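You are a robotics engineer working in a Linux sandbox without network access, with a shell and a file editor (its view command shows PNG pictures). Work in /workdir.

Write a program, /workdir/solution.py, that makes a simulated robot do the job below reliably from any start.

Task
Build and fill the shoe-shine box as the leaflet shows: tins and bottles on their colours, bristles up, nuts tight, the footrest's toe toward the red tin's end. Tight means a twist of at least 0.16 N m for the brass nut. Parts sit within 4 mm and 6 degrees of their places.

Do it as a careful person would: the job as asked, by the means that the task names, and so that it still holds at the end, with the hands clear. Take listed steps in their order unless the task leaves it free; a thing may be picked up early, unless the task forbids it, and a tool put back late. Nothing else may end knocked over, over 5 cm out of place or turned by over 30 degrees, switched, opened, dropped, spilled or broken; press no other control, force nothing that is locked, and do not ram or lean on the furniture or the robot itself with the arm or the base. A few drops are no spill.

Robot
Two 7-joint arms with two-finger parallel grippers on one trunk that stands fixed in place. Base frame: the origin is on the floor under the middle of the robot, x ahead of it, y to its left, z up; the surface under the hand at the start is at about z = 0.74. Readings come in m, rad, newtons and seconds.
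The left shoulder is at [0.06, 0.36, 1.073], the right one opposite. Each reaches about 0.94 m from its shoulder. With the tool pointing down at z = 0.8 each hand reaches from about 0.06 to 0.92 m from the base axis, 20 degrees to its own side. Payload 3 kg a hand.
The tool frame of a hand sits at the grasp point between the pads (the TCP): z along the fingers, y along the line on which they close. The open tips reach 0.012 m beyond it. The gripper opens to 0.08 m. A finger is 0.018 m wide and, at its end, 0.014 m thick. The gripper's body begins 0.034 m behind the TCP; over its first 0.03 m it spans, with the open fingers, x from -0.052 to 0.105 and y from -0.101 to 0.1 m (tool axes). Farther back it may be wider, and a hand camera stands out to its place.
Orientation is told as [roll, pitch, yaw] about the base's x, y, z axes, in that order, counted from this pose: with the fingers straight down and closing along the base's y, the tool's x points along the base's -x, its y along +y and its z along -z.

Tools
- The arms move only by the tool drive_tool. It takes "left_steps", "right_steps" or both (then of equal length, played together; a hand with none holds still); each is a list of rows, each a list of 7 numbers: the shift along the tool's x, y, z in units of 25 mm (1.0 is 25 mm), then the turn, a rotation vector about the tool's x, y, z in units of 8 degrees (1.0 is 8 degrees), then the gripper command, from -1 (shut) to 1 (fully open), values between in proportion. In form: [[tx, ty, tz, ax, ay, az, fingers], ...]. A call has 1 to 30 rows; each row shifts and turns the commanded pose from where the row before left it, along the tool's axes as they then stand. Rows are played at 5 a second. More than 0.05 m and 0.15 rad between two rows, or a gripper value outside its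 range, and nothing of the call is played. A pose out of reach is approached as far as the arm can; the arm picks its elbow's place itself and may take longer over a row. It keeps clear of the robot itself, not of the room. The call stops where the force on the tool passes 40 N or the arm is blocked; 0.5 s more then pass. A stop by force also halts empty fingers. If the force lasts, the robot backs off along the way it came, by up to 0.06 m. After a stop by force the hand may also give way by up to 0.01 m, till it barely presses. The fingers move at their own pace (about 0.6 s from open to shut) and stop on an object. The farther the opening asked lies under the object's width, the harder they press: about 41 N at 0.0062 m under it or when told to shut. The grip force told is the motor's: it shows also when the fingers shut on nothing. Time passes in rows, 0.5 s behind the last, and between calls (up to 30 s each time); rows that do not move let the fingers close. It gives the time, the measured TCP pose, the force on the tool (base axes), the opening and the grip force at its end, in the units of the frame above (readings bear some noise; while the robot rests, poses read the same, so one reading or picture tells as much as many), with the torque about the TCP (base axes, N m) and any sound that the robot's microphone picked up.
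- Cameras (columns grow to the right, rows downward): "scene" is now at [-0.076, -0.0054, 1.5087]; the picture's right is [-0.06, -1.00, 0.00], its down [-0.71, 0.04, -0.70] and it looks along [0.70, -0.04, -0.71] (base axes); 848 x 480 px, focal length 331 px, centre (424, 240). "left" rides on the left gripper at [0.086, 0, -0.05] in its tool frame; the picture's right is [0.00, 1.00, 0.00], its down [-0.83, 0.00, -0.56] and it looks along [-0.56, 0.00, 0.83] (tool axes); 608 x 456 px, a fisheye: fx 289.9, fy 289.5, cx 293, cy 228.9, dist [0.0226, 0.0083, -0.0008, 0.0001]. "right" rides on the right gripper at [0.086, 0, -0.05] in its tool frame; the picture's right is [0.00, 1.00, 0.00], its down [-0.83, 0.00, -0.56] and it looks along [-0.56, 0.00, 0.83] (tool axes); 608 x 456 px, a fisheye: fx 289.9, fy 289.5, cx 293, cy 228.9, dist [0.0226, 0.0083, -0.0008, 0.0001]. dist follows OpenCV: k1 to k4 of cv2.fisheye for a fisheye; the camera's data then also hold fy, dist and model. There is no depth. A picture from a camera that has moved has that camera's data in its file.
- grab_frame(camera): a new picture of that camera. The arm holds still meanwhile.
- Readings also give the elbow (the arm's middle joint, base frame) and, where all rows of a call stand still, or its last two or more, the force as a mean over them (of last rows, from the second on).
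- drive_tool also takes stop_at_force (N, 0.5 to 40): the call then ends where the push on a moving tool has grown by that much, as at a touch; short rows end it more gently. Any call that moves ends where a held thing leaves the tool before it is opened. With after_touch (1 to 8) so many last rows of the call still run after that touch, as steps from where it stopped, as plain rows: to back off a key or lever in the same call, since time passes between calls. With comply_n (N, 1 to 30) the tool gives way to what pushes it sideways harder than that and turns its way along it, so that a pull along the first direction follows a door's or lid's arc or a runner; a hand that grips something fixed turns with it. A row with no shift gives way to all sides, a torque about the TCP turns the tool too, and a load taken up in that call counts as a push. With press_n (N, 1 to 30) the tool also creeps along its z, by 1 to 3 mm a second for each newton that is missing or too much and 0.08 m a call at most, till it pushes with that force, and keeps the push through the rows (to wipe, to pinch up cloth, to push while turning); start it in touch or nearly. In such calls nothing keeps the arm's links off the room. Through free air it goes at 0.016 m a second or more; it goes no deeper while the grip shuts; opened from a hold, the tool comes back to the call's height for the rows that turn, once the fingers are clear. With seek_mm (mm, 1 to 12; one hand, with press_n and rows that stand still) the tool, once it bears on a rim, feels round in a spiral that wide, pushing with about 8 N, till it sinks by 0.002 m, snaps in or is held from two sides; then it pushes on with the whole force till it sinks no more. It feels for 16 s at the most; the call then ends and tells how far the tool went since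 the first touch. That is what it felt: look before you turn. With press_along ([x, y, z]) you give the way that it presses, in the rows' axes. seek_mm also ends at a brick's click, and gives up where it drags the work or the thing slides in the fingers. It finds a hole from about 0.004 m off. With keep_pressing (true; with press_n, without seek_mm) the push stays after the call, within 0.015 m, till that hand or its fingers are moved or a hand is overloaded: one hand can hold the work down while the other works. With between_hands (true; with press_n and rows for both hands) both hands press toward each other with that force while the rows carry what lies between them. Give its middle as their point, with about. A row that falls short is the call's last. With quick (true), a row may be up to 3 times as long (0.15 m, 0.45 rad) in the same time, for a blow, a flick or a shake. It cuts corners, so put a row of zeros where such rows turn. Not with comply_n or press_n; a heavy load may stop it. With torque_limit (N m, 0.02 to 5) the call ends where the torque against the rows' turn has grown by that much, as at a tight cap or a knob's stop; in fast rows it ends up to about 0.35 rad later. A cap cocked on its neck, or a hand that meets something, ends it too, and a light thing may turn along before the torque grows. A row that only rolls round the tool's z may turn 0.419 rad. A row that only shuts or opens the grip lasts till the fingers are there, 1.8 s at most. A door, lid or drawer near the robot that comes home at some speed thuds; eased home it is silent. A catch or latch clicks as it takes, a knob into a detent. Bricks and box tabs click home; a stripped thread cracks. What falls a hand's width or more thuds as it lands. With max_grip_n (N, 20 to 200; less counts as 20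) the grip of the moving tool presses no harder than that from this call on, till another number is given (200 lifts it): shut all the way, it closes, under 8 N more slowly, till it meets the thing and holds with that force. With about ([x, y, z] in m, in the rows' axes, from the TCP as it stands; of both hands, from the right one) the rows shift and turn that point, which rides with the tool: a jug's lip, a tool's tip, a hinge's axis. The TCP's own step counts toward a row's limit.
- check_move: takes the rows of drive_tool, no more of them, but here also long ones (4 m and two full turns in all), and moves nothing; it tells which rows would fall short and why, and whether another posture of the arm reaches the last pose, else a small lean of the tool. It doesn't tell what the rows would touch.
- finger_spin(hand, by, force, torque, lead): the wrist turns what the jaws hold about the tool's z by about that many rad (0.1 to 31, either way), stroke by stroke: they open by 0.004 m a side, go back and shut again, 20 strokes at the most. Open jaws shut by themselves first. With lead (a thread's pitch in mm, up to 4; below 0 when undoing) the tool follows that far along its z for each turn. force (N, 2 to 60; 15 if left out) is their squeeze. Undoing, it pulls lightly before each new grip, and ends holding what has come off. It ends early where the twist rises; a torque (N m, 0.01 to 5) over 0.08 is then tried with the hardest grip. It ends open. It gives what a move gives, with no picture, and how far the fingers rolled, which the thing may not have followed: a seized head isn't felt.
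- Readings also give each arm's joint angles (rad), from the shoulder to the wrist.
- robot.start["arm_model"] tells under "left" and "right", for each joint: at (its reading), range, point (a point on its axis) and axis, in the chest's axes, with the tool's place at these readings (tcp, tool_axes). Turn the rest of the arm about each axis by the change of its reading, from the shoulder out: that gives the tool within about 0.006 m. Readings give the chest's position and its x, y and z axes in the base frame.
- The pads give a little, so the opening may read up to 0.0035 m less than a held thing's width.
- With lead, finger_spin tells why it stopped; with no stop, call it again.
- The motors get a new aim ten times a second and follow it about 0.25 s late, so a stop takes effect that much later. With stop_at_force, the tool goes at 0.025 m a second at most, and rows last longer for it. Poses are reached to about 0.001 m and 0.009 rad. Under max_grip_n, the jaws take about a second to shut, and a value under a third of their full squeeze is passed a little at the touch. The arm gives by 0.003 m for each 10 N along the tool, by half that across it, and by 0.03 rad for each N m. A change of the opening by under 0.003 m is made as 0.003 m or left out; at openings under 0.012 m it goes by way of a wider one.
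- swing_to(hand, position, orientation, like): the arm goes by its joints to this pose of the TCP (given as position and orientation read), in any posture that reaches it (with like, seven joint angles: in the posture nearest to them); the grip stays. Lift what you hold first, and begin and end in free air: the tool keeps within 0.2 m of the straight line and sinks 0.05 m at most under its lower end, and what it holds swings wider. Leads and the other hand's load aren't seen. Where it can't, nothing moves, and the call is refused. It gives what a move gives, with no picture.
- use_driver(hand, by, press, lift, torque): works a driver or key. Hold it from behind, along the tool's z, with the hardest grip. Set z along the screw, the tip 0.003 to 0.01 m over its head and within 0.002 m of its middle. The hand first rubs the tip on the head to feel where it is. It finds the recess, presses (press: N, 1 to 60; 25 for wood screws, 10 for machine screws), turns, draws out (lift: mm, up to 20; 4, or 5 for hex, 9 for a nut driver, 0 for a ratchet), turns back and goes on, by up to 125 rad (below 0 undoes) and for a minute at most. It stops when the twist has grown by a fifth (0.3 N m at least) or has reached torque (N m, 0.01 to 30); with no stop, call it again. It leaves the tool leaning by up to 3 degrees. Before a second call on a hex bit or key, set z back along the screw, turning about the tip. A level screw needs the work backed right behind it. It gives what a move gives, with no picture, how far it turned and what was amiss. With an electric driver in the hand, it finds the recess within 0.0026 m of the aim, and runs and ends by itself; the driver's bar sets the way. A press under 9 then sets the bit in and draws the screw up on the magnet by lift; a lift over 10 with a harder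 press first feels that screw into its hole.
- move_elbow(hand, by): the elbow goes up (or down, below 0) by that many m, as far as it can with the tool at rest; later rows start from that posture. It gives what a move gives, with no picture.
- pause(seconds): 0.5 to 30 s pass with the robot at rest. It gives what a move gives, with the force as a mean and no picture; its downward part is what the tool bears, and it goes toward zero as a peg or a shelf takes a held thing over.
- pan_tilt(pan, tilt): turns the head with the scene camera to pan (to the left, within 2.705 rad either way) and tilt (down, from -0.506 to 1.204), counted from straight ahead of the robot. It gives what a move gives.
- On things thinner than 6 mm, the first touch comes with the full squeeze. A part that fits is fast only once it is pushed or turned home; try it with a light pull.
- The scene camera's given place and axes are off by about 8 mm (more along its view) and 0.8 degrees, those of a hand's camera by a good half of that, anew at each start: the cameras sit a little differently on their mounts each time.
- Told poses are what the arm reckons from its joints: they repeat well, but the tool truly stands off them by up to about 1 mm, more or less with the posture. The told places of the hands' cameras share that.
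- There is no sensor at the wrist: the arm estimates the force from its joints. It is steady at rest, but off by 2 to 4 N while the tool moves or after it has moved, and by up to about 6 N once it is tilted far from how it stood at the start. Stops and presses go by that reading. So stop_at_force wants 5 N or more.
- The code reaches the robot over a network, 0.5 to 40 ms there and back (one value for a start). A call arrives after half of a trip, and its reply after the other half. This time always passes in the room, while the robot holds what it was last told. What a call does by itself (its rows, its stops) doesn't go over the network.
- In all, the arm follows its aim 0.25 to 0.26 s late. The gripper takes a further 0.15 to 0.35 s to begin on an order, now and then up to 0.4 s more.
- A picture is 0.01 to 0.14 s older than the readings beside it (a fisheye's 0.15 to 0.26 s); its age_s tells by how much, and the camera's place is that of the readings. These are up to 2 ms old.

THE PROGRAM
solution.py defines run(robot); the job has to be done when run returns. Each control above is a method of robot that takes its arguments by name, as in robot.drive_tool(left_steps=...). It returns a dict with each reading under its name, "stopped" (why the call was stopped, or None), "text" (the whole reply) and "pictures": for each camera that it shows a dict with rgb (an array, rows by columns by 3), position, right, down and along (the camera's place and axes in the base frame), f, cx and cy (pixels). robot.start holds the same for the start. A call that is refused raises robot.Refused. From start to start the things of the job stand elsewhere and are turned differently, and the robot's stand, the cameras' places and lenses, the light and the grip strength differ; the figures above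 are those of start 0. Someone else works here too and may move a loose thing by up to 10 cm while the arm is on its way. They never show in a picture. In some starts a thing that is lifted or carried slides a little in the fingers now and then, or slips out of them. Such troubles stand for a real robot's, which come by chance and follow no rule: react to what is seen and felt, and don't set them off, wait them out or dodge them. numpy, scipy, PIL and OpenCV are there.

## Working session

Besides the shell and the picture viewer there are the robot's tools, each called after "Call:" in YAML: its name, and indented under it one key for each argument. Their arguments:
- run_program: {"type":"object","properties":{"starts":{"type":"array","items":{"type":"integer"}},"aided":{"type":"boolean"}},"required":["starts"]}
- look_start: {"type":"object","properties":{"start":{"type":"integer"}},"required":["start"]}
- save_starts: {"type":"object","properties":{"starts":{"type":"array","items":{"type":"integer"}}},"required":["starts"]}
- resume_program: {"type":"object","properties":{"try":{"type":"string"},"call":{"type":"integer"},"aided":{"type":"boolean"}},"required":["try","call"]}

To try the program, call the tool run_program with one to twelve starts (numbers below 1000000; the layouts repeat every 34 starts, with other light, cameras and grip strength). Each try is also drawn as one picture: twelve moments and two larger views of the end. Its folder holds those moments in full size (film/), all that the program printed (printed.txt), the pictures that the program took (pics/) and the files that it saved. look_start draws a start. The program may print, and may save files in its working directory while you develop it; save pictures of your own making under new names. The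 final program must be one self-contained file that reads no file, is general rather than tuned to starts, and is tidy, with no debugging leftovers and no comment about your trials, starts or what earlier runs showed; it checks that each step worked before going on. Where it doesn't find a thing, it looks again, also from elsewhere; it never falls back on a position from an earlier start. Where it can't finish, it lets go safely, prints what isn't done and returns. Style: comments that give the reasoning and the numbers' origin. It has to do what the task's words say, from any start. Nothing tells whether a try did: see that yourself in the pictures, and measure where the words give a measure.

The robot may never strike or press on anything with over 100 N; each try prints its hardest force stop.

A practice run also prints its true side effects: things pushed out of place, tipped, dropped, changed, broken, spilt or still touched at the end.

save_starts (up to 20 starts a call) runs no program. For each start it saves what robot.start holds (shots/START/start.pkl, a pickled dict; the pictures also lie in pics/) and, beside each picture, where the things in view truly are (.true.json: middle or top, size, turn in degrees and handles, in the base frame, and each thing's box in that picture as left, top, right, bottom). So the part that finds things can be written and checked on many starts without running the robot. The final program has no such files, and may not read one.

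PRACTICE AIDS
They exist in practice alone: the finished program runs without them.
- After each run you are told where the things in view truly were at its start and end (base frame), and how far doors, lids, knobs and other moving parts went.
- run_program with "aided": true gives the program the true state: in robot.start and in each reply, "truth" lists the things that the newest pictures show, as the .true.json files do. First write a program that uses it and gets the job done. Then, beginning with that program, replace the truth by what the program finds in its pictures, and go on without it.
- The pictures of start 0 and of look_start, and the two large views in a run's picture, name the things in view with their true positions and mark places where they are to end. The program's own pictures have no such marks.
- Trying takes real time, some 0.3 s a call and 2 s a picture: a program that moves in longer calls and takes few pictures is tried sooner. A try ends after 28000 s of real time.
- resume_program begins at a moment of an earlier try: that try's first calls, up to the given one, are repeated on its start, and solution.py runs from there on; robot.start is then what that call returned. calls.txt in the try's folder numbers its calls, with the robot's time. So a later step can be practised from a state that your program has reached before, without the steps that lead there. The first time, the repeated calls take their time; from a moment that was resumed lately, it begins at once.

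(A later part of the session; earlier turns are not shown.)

```bash
cd /workdir/dev; ls -la . src; wc -l src/*; cat build.sh; cat src/00_head.py src/10_geom.py src/20_shapes.py
```

```text
.:
total 4300
drwxr-xr-x 3 agent agent    4096 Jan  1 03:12 .
drwxr-xr-x 8 agent agent    4096 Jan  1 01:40 ..
-rw-r--r-- 1 agent agent     440 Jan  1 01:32 b0.pkl
-rw-r--r-- 1 agent agent    1641 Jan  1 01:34 b1.pkl
-rwxr-xr-x 1 agent agent     332 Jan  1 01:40 build.sh
-rw-r--r-- 1 agent agent   10837 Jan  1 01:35 cal.pkl
-rw-r--r-- 1 agent agent    3031 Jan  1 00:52 cal0.py
-rw-r--r-- 1 agent agent 4117165 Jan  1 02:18 cols.pkl
-rw-r--r-- 1 agent agent     176 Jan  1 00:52 d0.npy
-rw-r--r-- 1 agent agent     648 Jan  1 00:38 e1.py
-rw-r--r-- 1 agent agent    1492 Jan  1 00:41 e2.py
-rw-r--r-- 1 agent agent    1288 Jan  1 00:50 e3.py
-rw-r--r-- 1 agent agent     988 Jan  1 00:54 e4.py
-rw-r--r-- 1 agent agent    1350 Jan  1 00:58 e5.py
-rw-r--r-- 1 agent agent    1919 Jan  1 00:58 e6.py
-rw-r--r-- 1 agent agent    2202 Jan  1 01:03 explib.py
-rw-r--r-- 1 agent agent     307 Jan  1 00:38 lay.py
-rw-r--r-- 1 agent agent    6403 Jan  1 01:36 lib.py
-rw-r--r-- 1 agent agent     545 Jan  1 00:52 m1.py
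-rw-r--r-- 1 agent agent    1780 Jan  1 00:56 m2.py
-rw-r--r-- 1 agent agent    2899 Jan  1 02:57 s_007_start12.pkl
-rw-r--r-- 1 agent agent    2899 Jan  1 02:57 s_007_start6.pkl
-rw-r--r-- 1 agent agent    2899 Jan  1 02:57 s_009_start0.pkl
-rw-r--r-- 1 agent agent    2899 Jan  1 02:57 s_009_start10.pkl
-rw-r--r-- 1 agent agent    2899 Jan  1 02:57 s_009_start17.pkl
-rw-r--r-- 1 agent agent    2899 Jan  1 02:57 s_009_start18.pkl
-rw-r--r-- 1 agent agent    2899 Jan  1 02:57 s_009_start23.pkl
-rw-r--r-- 1 agent agent    2899 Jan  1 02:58 s_009_start24.pkl
-rw-r--r-- 1 agent agent    2899 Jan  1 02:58 s_009_start25.pkl
-rw-r--r-- 1 agent agent    2899 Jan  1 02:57 s_009_start7.pkl
-rw-r--r-- 1 agent agent    2899 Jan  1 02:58 s_010_start16.pkl
-rw-r--r-- 1 agent agent    2899 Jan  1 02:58 s_010_start2.pkl
-rw-r--r-- 1 agent agent    2899 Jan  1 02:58 s_010_start22.pkl
-rw-r--r-- 1 agent agent    2899 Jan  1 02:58 s_010_start30.pkl
-rw-r--r-- 1 agent agent    2899 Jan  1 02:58 s_010_start33.pkl
-rw-r--r-- 1 agent agent    2899 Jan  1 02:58 s_010_start9.pkl
drwxr-xr-x 2 agent agent    4096 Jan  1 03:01 src
-rw-r--r-- 1 agent agent     540 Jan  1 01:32 t1.py
-rw-r--r-- 1 agent agent    2364 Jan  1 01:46 t10.py
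-rw-r--r-- 1 agent agent     277 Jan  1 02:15 t11.py
-rw-r--r-- 1 agent agent    2066 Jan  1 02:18 t12.py
-rw-r--r-- 1 agent agent     697 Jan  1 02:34 t13.py
-rw-r--r-- 1 agent agent     826 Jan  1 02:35 t14.py
-rw-r--r-- 1 agent agent    2448 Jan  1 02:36 t15.py
-rw-r--r-- 1 agent agent     659 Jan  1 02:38 t16.py
-rw-r--r-- 1 agent agent     963 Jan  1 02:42 t17.py
-rw-r--r-- 1 agent agent     893 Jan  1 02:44 t18.py
-rw-r--r-- 1 agent agent    1254 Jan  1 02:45 t19.py
-rw-r--r-- 1 agent agent    2216 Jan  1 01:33 t2.py
-rw-r--r-- 1 agent agent    1393 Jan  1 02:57 t20.py
-rw-r--r-- 1 agent agent    2265 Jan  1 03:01 t21.py
-rw-r--r-- 1 agent agent    1447 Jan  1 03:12 t22.py
-rw-r--r-- 1 agent agent     691 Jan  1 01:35 t3.py
-rw-r--r-- 1 agent agent     600 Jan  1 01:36 t4.py
-rw-r--r-- 1 agent agent    2159 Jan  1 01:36 t5.py
-rw-r--r-- 1 agent agent    1251 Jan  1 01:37 t6.py
-rw-r--r-- 1 agent agent    1617 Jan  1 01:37 t7.py
-rw-r--r-- 1 agent agent     853 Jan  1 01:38 t8.py
-rw-r--r-- 1 agent agent     849 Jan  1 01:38 t9.py
-rw-r--r-- 1 agent agent     566 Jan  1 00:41 up.py
-rw-r--r-- 1 agent agent     637 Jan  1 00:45 ups.py
-rw-r--r-- 1 agent agent    3153 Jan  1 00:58 vis0.py
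-rw-r--r-- 1 agent agent    4162 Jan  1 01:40 x1.py
-rw-r--r-- 1 agent agent    8604 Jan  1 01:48 x2.py

src:
total 104
drwxr-xr-x 2 agent agent  4096 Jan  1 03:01 .
drwxr-xr-x 3 agent agent  4096 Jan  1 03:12 ..
-rw-r--r-- 1 agent agent   192 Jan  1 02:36 00_head.py
-rw-r--r-- 1 agent agent  9592 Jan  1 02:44 10_geom.py
-rw-r--r-- 1 agent agent  6468 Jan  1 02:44 20_shapes.py
-rw-r--r-- 1 agent agent  9384 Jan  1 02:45 30_vision.py
-rw-r--r-- 1 agent agent  3433 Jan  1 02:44 35_base.py
-rw-r--r-- 1 agent agent  4227 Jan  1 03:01 40_world.py
-rw-r--r-- 1 agent agent  8122 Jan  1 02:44 45_find.py
-rw-r--r-- 1 agent agent  8063 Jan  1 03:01 47_scene.py
-rw-r--r-- 1 agent agent  7032 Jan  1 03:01 50_arm.py
-rw-r--r-- 1 agent agent 12826 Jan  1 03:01 60_plan.py
-rw-r--r-- 1 agent agent  4324 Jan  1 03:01 65_places.py
    8 src/00_head.py
  223 src/10_geom.py
  108 src/20_shapes.py
  179 src/30_vision.py
   66 src/35_base.py
   86 src/40_world.py
  136 src/45_find.py
  154 src/47_scene.py
  153 src/50_arm.py
  225 src/60_plan.py
   78 src/65_places.py
 1416 total
#!/bin/bash
# build.sh [extra files appended]
cd /workdir/dev
python3 - "$@" <<'PY'
import sys,glob
parts=[open(f).read().strip('\n') for f in sorted(glob.glob('src/[0-8]*.py'))+sys.argv[1:]]
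open('/workdir/solution.py','w').write('\n\n\n'.join(parts)+'\n')
PY
python3 -m py_compile /workdir/solution.py; wc -l /workdir/solution.py
import functools
import itertools

import cv2
import numpy as np
from scipy.ndimage import maximum_filter
from scipy.optimize import least_squares
from scipy.spatial.transform import Rotation
# ---------------------------------------------------------------------------
# Poses are 4 x 4 matrices, lengths are metres unless they say mm.
# ---------------------------------------------------------------------------

MM = 0.001
DEG = np.pi / 180
UP = np.array([0.0, 0.0, 1.0])


def frame(position=(0, 0, 0), turn=(0, 0, 0)):
    """A pose from a position and a rotation vector."""
    T = np.eye(4)
    T[:3, :3] = cv2.Rodrigues(np.array(turn, float))[0]
    T[:3, 3] = position
    return T


def shift(x=0.0, y=0.0, z=0.0):
    return frame((x, y, z))


def turn(x=0.0, y=0.0, z=0.0):
    return frame(turn=(x, y, z))


def inverse(T):
    out = np.eye(4)
    out[:3, :3] = T[:3, :3].T
    out[:3, 3] = -T[:3, 3] @ T[:3, :3]
    return out


def carry(T, points):
    return np.asarray(points) @ T[:3, :3].T + T[:3, 3]


def rotation_vector(T):
    return Rotation.from_matrix(T[:3, :3]).as_rotvec()


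def nudged(T, move=(0, 0, 0), spin=(0, 0, 0), about=None):
    """T turned about a point (its own origin if none) and moved, both in the outer axes."""
    about = T[:3, 3] if about is None else np.asarray(about)
    return frame(about + move, spin) @ frame(-about) @ T


def between(A, B, share):
    """The pose that lies this share of the way from A to B."""
    return nudged(A, share * (B[:3, 3] - A[:3, 3]), share * rotation_vector(B @ inverse(A)))


def apart(A, B):
    """Distance and angle between two poses."""
    return np.linalg.norm(A[:3, 3] - B[:3, 3]), np.linalg.norm(rotation_vector(A @ inverse(B)))


def unit(v):
    return v / (np.linalg.norm(v, axis=-1, keepdims=True) + 1e-12)


def heading(v):
    return np.arctan2(v[1], v[0])


def tilt(T):
    """Angle between a thing's z axis and the vertical."""
    return np.arccos(np.clip(T[2, 2], -1, 1))


def wrapped(angle):
    return (angle + np.pi) % (2 * np.pi) - np.pi


# ---------------------------------------------------------------------------
# Shapes: every thing is a few convex solids. The same shape serves to find
# the thing in pictures, to tell what it hides and to keep the hands off it.
# ---------------------------------------------------------------------------

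EDGE_STEP = 3 * MM   # spacing of the points on edges, about 6 px in a close picture
SKIN_STEP = 5 * MM   # spacing of the points on faces, well under a finger's thickness


def spread(a, b, step):
    """Evenly spaced points between a and b, without the ends."""
    n = max(1, int(round(np.linalg.norm(b - a) / step)))
    return a + (b - a) * ((np.arange(n) + 0.5) / n)[:, None]


class Solid:
    """A convex body between two level outlines (mm, anticlockwise).

    rims tells whether the lower and the upper outline show as edges; they do not where the solid
    merges into another of the same colour. A solid that is not hiding only adds its edges: a
    painted disc, a hole's mouth or a low ring.
    """

    def __init__(self, low, high, z0, z1, colour=None, rims=(True, True), hiding=True):
        n = len(low)
        low = np.c_[low, np.full(n, z0)] * MM
        high = np.c_[high, np.full(n, z1)] * MM
        after = np.roll(np.arange(n), -1)
        sides = unit(np.cross(low[after] - low, high - low + UP * 1e-9))
        self.normals = np.vstack([sides, -UP, UP])
        self.offsets = np.r_[np.sum(sides * low, 1), -z0 * MM, z1 * MM]
        self.corners = np.vstack([low, high])
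        self.colour, self.hiding = colour, hiding

        lines = [(high[i], high[after[i]], i, n + 1, rims[1]) for i in range(n)]
        if z1 > z0:
            lines += [(low[i], low[after[i]], i, n, rims[0]) for i in range(n)]
            lines += [(low[i], high[i], (i - 1) % n, i, sides[i - 1] @ sides[i] < 0.75) for i in range(n)]
        # One row for each edge point: place, direction, the normals of its two faces, crease or not.
        self.edges = np.array([[*point, *unit(b - a), *self.normals[f if z1 > z0 else g], *self.normals[g], crease]
                               for a, b, f, g, crease in lines for point in spread(a, b, EDGE_STEP)])

        # One row for each skin point: place, normal.
        skin = []
        stride = max(1, int(SKIN_STEP / np.linalg.norm(low[after] - low, axis=1).max()))
        for i in range(0, n, stride):
            m = max(1, int(round(np.linalg.norm(low[after[i]] - low[i]) / SKIN_STEP)))
            for share in (np.arange(m) + 0.5) / m:
                ends = [ring[i] + share * (ring[after[i]] - ring[i]) for ring in (low, high)]
                skin += [[*point, *sides[i]] for point in spread(*ends, SKIN_STEP)]
        for ring, normal in ((low, -UP), (high, UP)):
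            (x0, y0, z), (x1, y1, _) = ring.min(0), ring.max(0)
            grid = np.array([[x, y, z] for x in spread(np.r_[x0], np.r_[x1], SKIN_STEP)[:, 0]
                             for y in spread(np.r_[y0], np.r_[y1], SKIN_STEP)[:, 0]])
            inside = (grid @ sides.T <= self.offsets[:n]).all(1)
            skin += [[*point, *normal] for point in grid[inside]]
        self.skin = np.array(skin)

    def depth(self, points):
        """How far the points lie inside (negative outside), by the nearest face."""
        return (self.offsets - points @ self.normals.T).min(-1)

    def hides(self, points, eye, grow):
        """Which of the points the solid, grown by so much, hides from the eye."""
        near = points @ self.normals.T - self.offsets - grow
        far = self.normals @ eye - self.offsets - grow
        with np.errstate(divide='ignore', invalid='ignore'):
            crossing = near / (near - far)
        enter = np.where(near > 0, np.where(far > 0, np.inf, crossing), 0).max(1)
        leave = np.where((near <= 0) & (far > 0), crossing, 1).min(1)
        return enter < leave


def circle(radius, x=0.0, y=0.0):
    n = int(np.clip(4 * round(radius / 2), 16, 48))
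    angles = np.arange(n) * 2 * np.pi / n
    # The polygon is given the circle's mean radius.
    return np.c_[np.cos(angles), np.sin(angles)] * radius * (1 + (np.pi / n) ** 2 / 3) + (x, y)


def oblong(x0, x1, y0, y1):
    (x0, x1), (y0, y1) = sorted((x0, x1)), sorted((y0, y1))
    return np.array([[x0, y0], [x1, y0], [x1, y1], [x0, y1]], float)


def block(x0, x1, y0, y1, z0, z1, colour=None, **more):
    outline = oblong(x0, x1, y0, y1)
    return Solid(outline, outline, z0, z1, colour, **more)


def rod(radius, z0, z1, colour=None, x=0.0, y=0.0, top=None, **more):
    outline = circle(radius, x, y)
    return Solid(outline, (outline - (x, y)) * (top or radius) / radius + (x, y), z0, z1, colour, **more)


def disc(radius, z, x=0.0, y=0.0, colour=None):
    return rod(radius, z, z, colour, x, y, hiding=False)


class Shape:
    def __init__(self, *solids):
        self.solids = solids
        self.bodies = [s for s in solids if s.hiding]
        self.edges = np.vstack([s.edges for s in solids])
        self.corners = np.vstack([s.corners for s in solids])
        self.low, self.high = self.corners.min(0), self.corners.max(0)
        self.centre = (self.low + self.high) / 2
        self.radius = np.linalg.norm(self.corners - self.centre, axis=1).max()
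        skin = np.vstack([s.skin for s in solids])
        colours = np.concatenate([[s.colour or ''] * len(s.skin) for s in solids])
        outside = self.depth(skin[:, :3] + 0.3 * MM * skin[:, 3:]) < 0
        self.skin, self.colours = skin[outside], colours[outside]
        self.points = np.vstack([self.skin[:, :3], self.corners])

    def depth(self, points):
        return np.max([s.depth(points) for s in self.bodies] + [np.full(points.shape[:-1], -1.0)], 0)

    def hides(self, points, eye, grow):
        hidden = np.zeros(len(points), bool)
        sight = points - eye
        for solid in self.bodies:
            # Only lines of sight that pass the solid's bounding ball need the full test.
            centre = solid.corners.mean(0)
            reach = np.linalg.norm(solid.corners - centre, axis=1).max() + 2 * abs(grow)
            share = np.clip(sight @ (centre - eye) / np.sum(sight * sight, 1), 0, 1)
            close = ~hidden & (np.linalg.norm(eye + share[:, None] * sight - centre, axis=1) < reach)
            if close.any():
                hidden[close] = solid.hides(points[close], eye, grow)
        return hidden

    def outline(self, eye):
        """The edge points that the eye sees: places, directions, and which lie on a silhouette."""
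        e = self.edges
        sight = unit(eye - e[:, :3])
        one, other = np.sum(e[:, 6:9] * sight, 1), np.sum(e[:, 9:12] * sight, 1)
        silhouette = (one > 0) != (other > 0)
        chosen = np.flatnonzero(silhouette | ((e[:, 12] > 0) & (one > 0) & (other > 0)))
        # Where a solid merges into the next, a line of sight just past its rim meets that one: no edge shows.
        aside = unit(np.cross(e[chosen, 3:6], sight[chosen]))
        aside *= np.sign(np.sum(aside * (e[chosen, 6:9] + e[chosen, 9:12]), 1))[:, None]
        chosen = chosen[(e[chosen, 12] > 0) | (self.depth(e[chosen, :3] + 0.3 * MM * aside - 1.5 * MM * sight[chosen]) < 0)]
        chosen = chosen[~self.hides(e[chosen, :3] + 0.6 * MM * sight[chosen], eye, -0.1 * MM)]
        return e[chosen, :3], e[chosen, 3:6], silhouette[chosen]

    def faces(self, eye):
        """The skin points that the eye sees squarely enough, and their colours."""
        sight = unit(eye - self.skin[:, :3])
        chosen = np.flatnonzero((np.sum(self.skin[:, 3:] * sight, 1) > 0.3) & (self.colours != ''))
        chosen = chosen[~self.hides(self.skin[chosen, :3] + 0.6 * MM * sight[chosen], eye, -0.1 * MM)]
        return self.skin[chosen, :3], self.colours[chosen]
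# ---------------------------------------------------------------------------
# The kit. All sizes are in mm and were measured in close pictures of the parts.
# A part's origin is the middle of the face that it stands on in the box.
# ---------------------------------------------------------------------------


def tin(colour):
    return Shape(rod(25, 0, 12, 'metal'), rod(25.75, 12, 21.5, colour))


def bottle(colour):
    return Shape(rod(13.8, 0, 52.5, colour), rod(13.8, 52.5, 60.5, colour, top=9.5, rims=(False, False)),
                 rod(10.8, 60.5, 76.7, 'black'))


def plank(length, thickness, height, colour, *more):
    return Shape(block(-length / 2, length / 2, -thickness / 2, thickness / 2, 0, height, colour), *more)


STUD_Y, STUD_TOP, END_HEIGHT, BRIDGE_HEIGHT, PEG_X, PEG_LENGTH = 128, 138, 110, 14, 30, 12
SOLE = np.array([(77.4, 7.7), (72.4, 16), (62.6, 19.1), (30.9, 26), (22, 25.8), (-70, 18.6), (-74, 11.8)])
SOLE = np.vstack([SOLE, SOLE[::-1] * (1, -1)])

SHAPES = {
    'black tin': tin('black'), 'brown tin': tin('brown'), 'red tin': tin('red'),
    'blue bottle': bottle('blue'), 'white bottle': bottle('white'),
    'dauber': Shape(rod(10.8, 0, 8.5, 'felt'), rod(11, 8.5, 12.2, 'beech', rims=(True, False)),
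                    rod(11, 12.2, 22.8, 'beech', top=7.2, rims=(False, False)),
                    rod(7.2, 22.8, 56.4, 'beech', top=7.8, rims=(False, True))),
    'brush': Shape(block(-41, 41, -13.6, 13.6, 0, 13.5, 'beech', rims=(True, False)),
                   Solid(oblong(-36.4, 36.4, -10.7, 10.7), oblong(-37.2, 37.2, -11.3, 11.3), 13.5, 32.4, 'black')),
    'nut': Shape(rod(8.4, 0, 5.5, 'brass'), rod(12.95, 5.5, 16, 'brass'), disc(2.8, 16)),
    'divider': plank(232.7, 5.7, 31, 'beech'),
    'side board': plank(229.3, 5.7, 42, 'walnut'),
    'end board': plank(132, 11.7, END_HEIGHT, 'walnut', rod(2.8, END_HEIGHT, STUD_TOP, 'steel')),
    'bridge': plank(286, 36, BRIDGE_HEIGHT, 'walnut', *[disc(radius, BRIDGE_HEIGHT, end * x) for end in (-1, 1)
                                                         for radius, x in ((3.4, STUD_Y), (4.1, PEG_X))]),
    # The toe points along x. The pegs reach below the origin, into the bridge.
    'footrest': Shape(rod(3.6, -PEG_LENGTH, 0, 'steel', PEG_X), rod(3.6, -PEG_LENGTH, 0, 'steel', -PEG_X),
                      block(-37.2, 37.2, -7.5, 7.5, 0, 18.4, 'steel'), Solid(SOLE, SOLE, 18.4, 25.4, 'steel'),
                      block(-35.3, -30.8, -19.2, 19.2, 25.4, 33.4, 'steel')),
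}

# The box's axes: origin in the middle of the base's top, y along the box, the tins' row at -x.
SEATS = {'black tin': (-37, 73), 'brown tin': (-37, 0), 'red tin': (-37, -73),
         'white bottle': (41, 88), 'blue bottle': (41, 42), 'dauber': (41, -1), 'brush': (37, -66.5)}
RING_HEIGHT, FRAME_HEIGHT, FORK_HEIGHT, POST_HEIGHT = 6.3, 7, 16, 42


def base_shape():
    solids = [block(-92.4, 92.4, -144.2, 144.2, -14, 0, 'walnut')]
    for name, paint, colour in (('black tin', 23, 'black'), ('brown tin', 23, 'brown'), ('red tin', 23, 'red'),
                                ('white bottle', 11, 'white'), ('blue bottle', 11, 'blue'), ('dauber', 8, 'felt')):
        x, y = SEATS[name]
        solids += [rod(paint + 7.4, 0, RING_HEIGHT, None, x, y, hiding=False), disc(paint + 5, RING_HEIGHT, x, y),
                   disc(paint, 0.6, x, y, colour)]
    x, y = SEATS['brush']
    for end in (-1, 1):
        solids += [block(x - 18, x + 18, y + end * 42.7, y + end * 45.3, 0, FRAME_HEIGHT),
                   block(-7.4, 7.4, end * 117.6, end * 120.8, 0, FORK_HEIGHT)]
        for side in (-1, 1):
            solids += [block(x + side * 15.4, x + side * 18, y + end * 14.3, y + end * 42.7, 0, FRAME_HEIGHT),
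                       block(side * 3.8, side * 7.4, end * 105.2, end * 117.6, 0, FORK_HEIGHT)]
            # A corner post, and the cheeks of its slots for a side board and an end board.
            solids += [block(side * x0, side * x1, end * y0, end * y1, 0, POST_HEIGHT) for x0, x1, y0, y1 in
                       ((67.1, 84.9, 117, 138.9), (67.1, 72.6, 109.1, 117), (79.4, 84.9, 109.1, 117),
                        (59.1, 67.1, 117, 121.4), (59.1, 67.1, 134.5, 138.9))]
    return Shape(*solids)


BASE = base_shape()

# Each material from shade over plain light to glare, as a camera gives it once its colours are
# scaled so that the work board reads BOARD_COLOUR. Shade is warm, as its light comes off the board.
BOARD_COLOUR = np.array([185, 150, 105])
COLOURS = {
    'black': [(30, 24, 18), (41, 31, 19), (56, 52, 47), (80, 73, 69), (112, 107, 100)],
    'brown': [(102, 66, 43), (129, 73, 38), (149, 96, 68), (180, 140, 118), (235, 212, 200)],
    'red': [(150, 35, 28), (150, 55, 44), (174, 68, 62), (196, 120, 107), (240, 190, 185)],
    'blue': [(43, 47, 55), (43, 53, 72), (50, 72, 112), (80, 103, 145), (119, 101, 77)],
    'white': [(94, 78, 55), (125, 108, 84), (164, 151, 131), (225, 220, 210)],
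    'felt': [(75, 58, 36), (92, 84, 68), (130, 120, 102), (175, 165, 148)],
    'beech': [(70, 50, 28), (95, 66, 34), (130, 94, 54), (198, 154, 98), (205, 168, 120)],
    'walnut': [(50, 30, 17), (75, 43, 22), (110, 66, 42), (143, 92, 65), (160, 122, 102)],
    'brass': [(116, 75, 19), (150, 110, 35), (200, 160, 45), (184, 145, 69), (235, 220, 120)],
    'steel': [(87, 83, 79), (135, 124, 108), (147, 143, 137), (215, 212, 208)],
    'metal': [(78, 60, 37), (108, 84, 54), (90, 86, 80), (170, 165, 158)],
    'board': [(126, 99, 68), (160, 130, 92), (188, 151, 104), (204, 168, 121)],
    'table': [(114, 111, 105), (157, 155, 150), (175, 173, 168)],
}


def hand_blocks(opening):
    """The hand as blocks in the tool's axes (x0, x1, y0, y1, z0, z1), from the robot's description and pictures of it."""
    g = opening / 2 / MM
    finger = [(-9, 9, g, g + 14, -8, 12), (-10, 10, g + 2, g + 20, -18, -5), (-10.5, 10.5, g + 6, g + 26, -34, -14)]
    return np.array(finger + [(x0, x1, -y1, -y0, z0, z1) for x0, x1, y0, y1, z0, z1 in finger] + [
        (-22, 22, -101, 101, -105, -34),     # body
        (-52, -22, -17, 17, -82, -42),       # plug
        (66, 107, -19, 19, -82, -43),        # camera
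        (22, 82, -19, 19, -100, -66),        # its strut
        (-46, 95, -46, 46, -165, -105),      # last link with its nose
        (-50, 50, -50, 50, -260, -165)])     # wrist


def hand_shape(opening):
    """The part of the hand that its own camera sees."""
    return Shape(*[block(*sides) for sides in hand_blocks(opening)[:7]])
```

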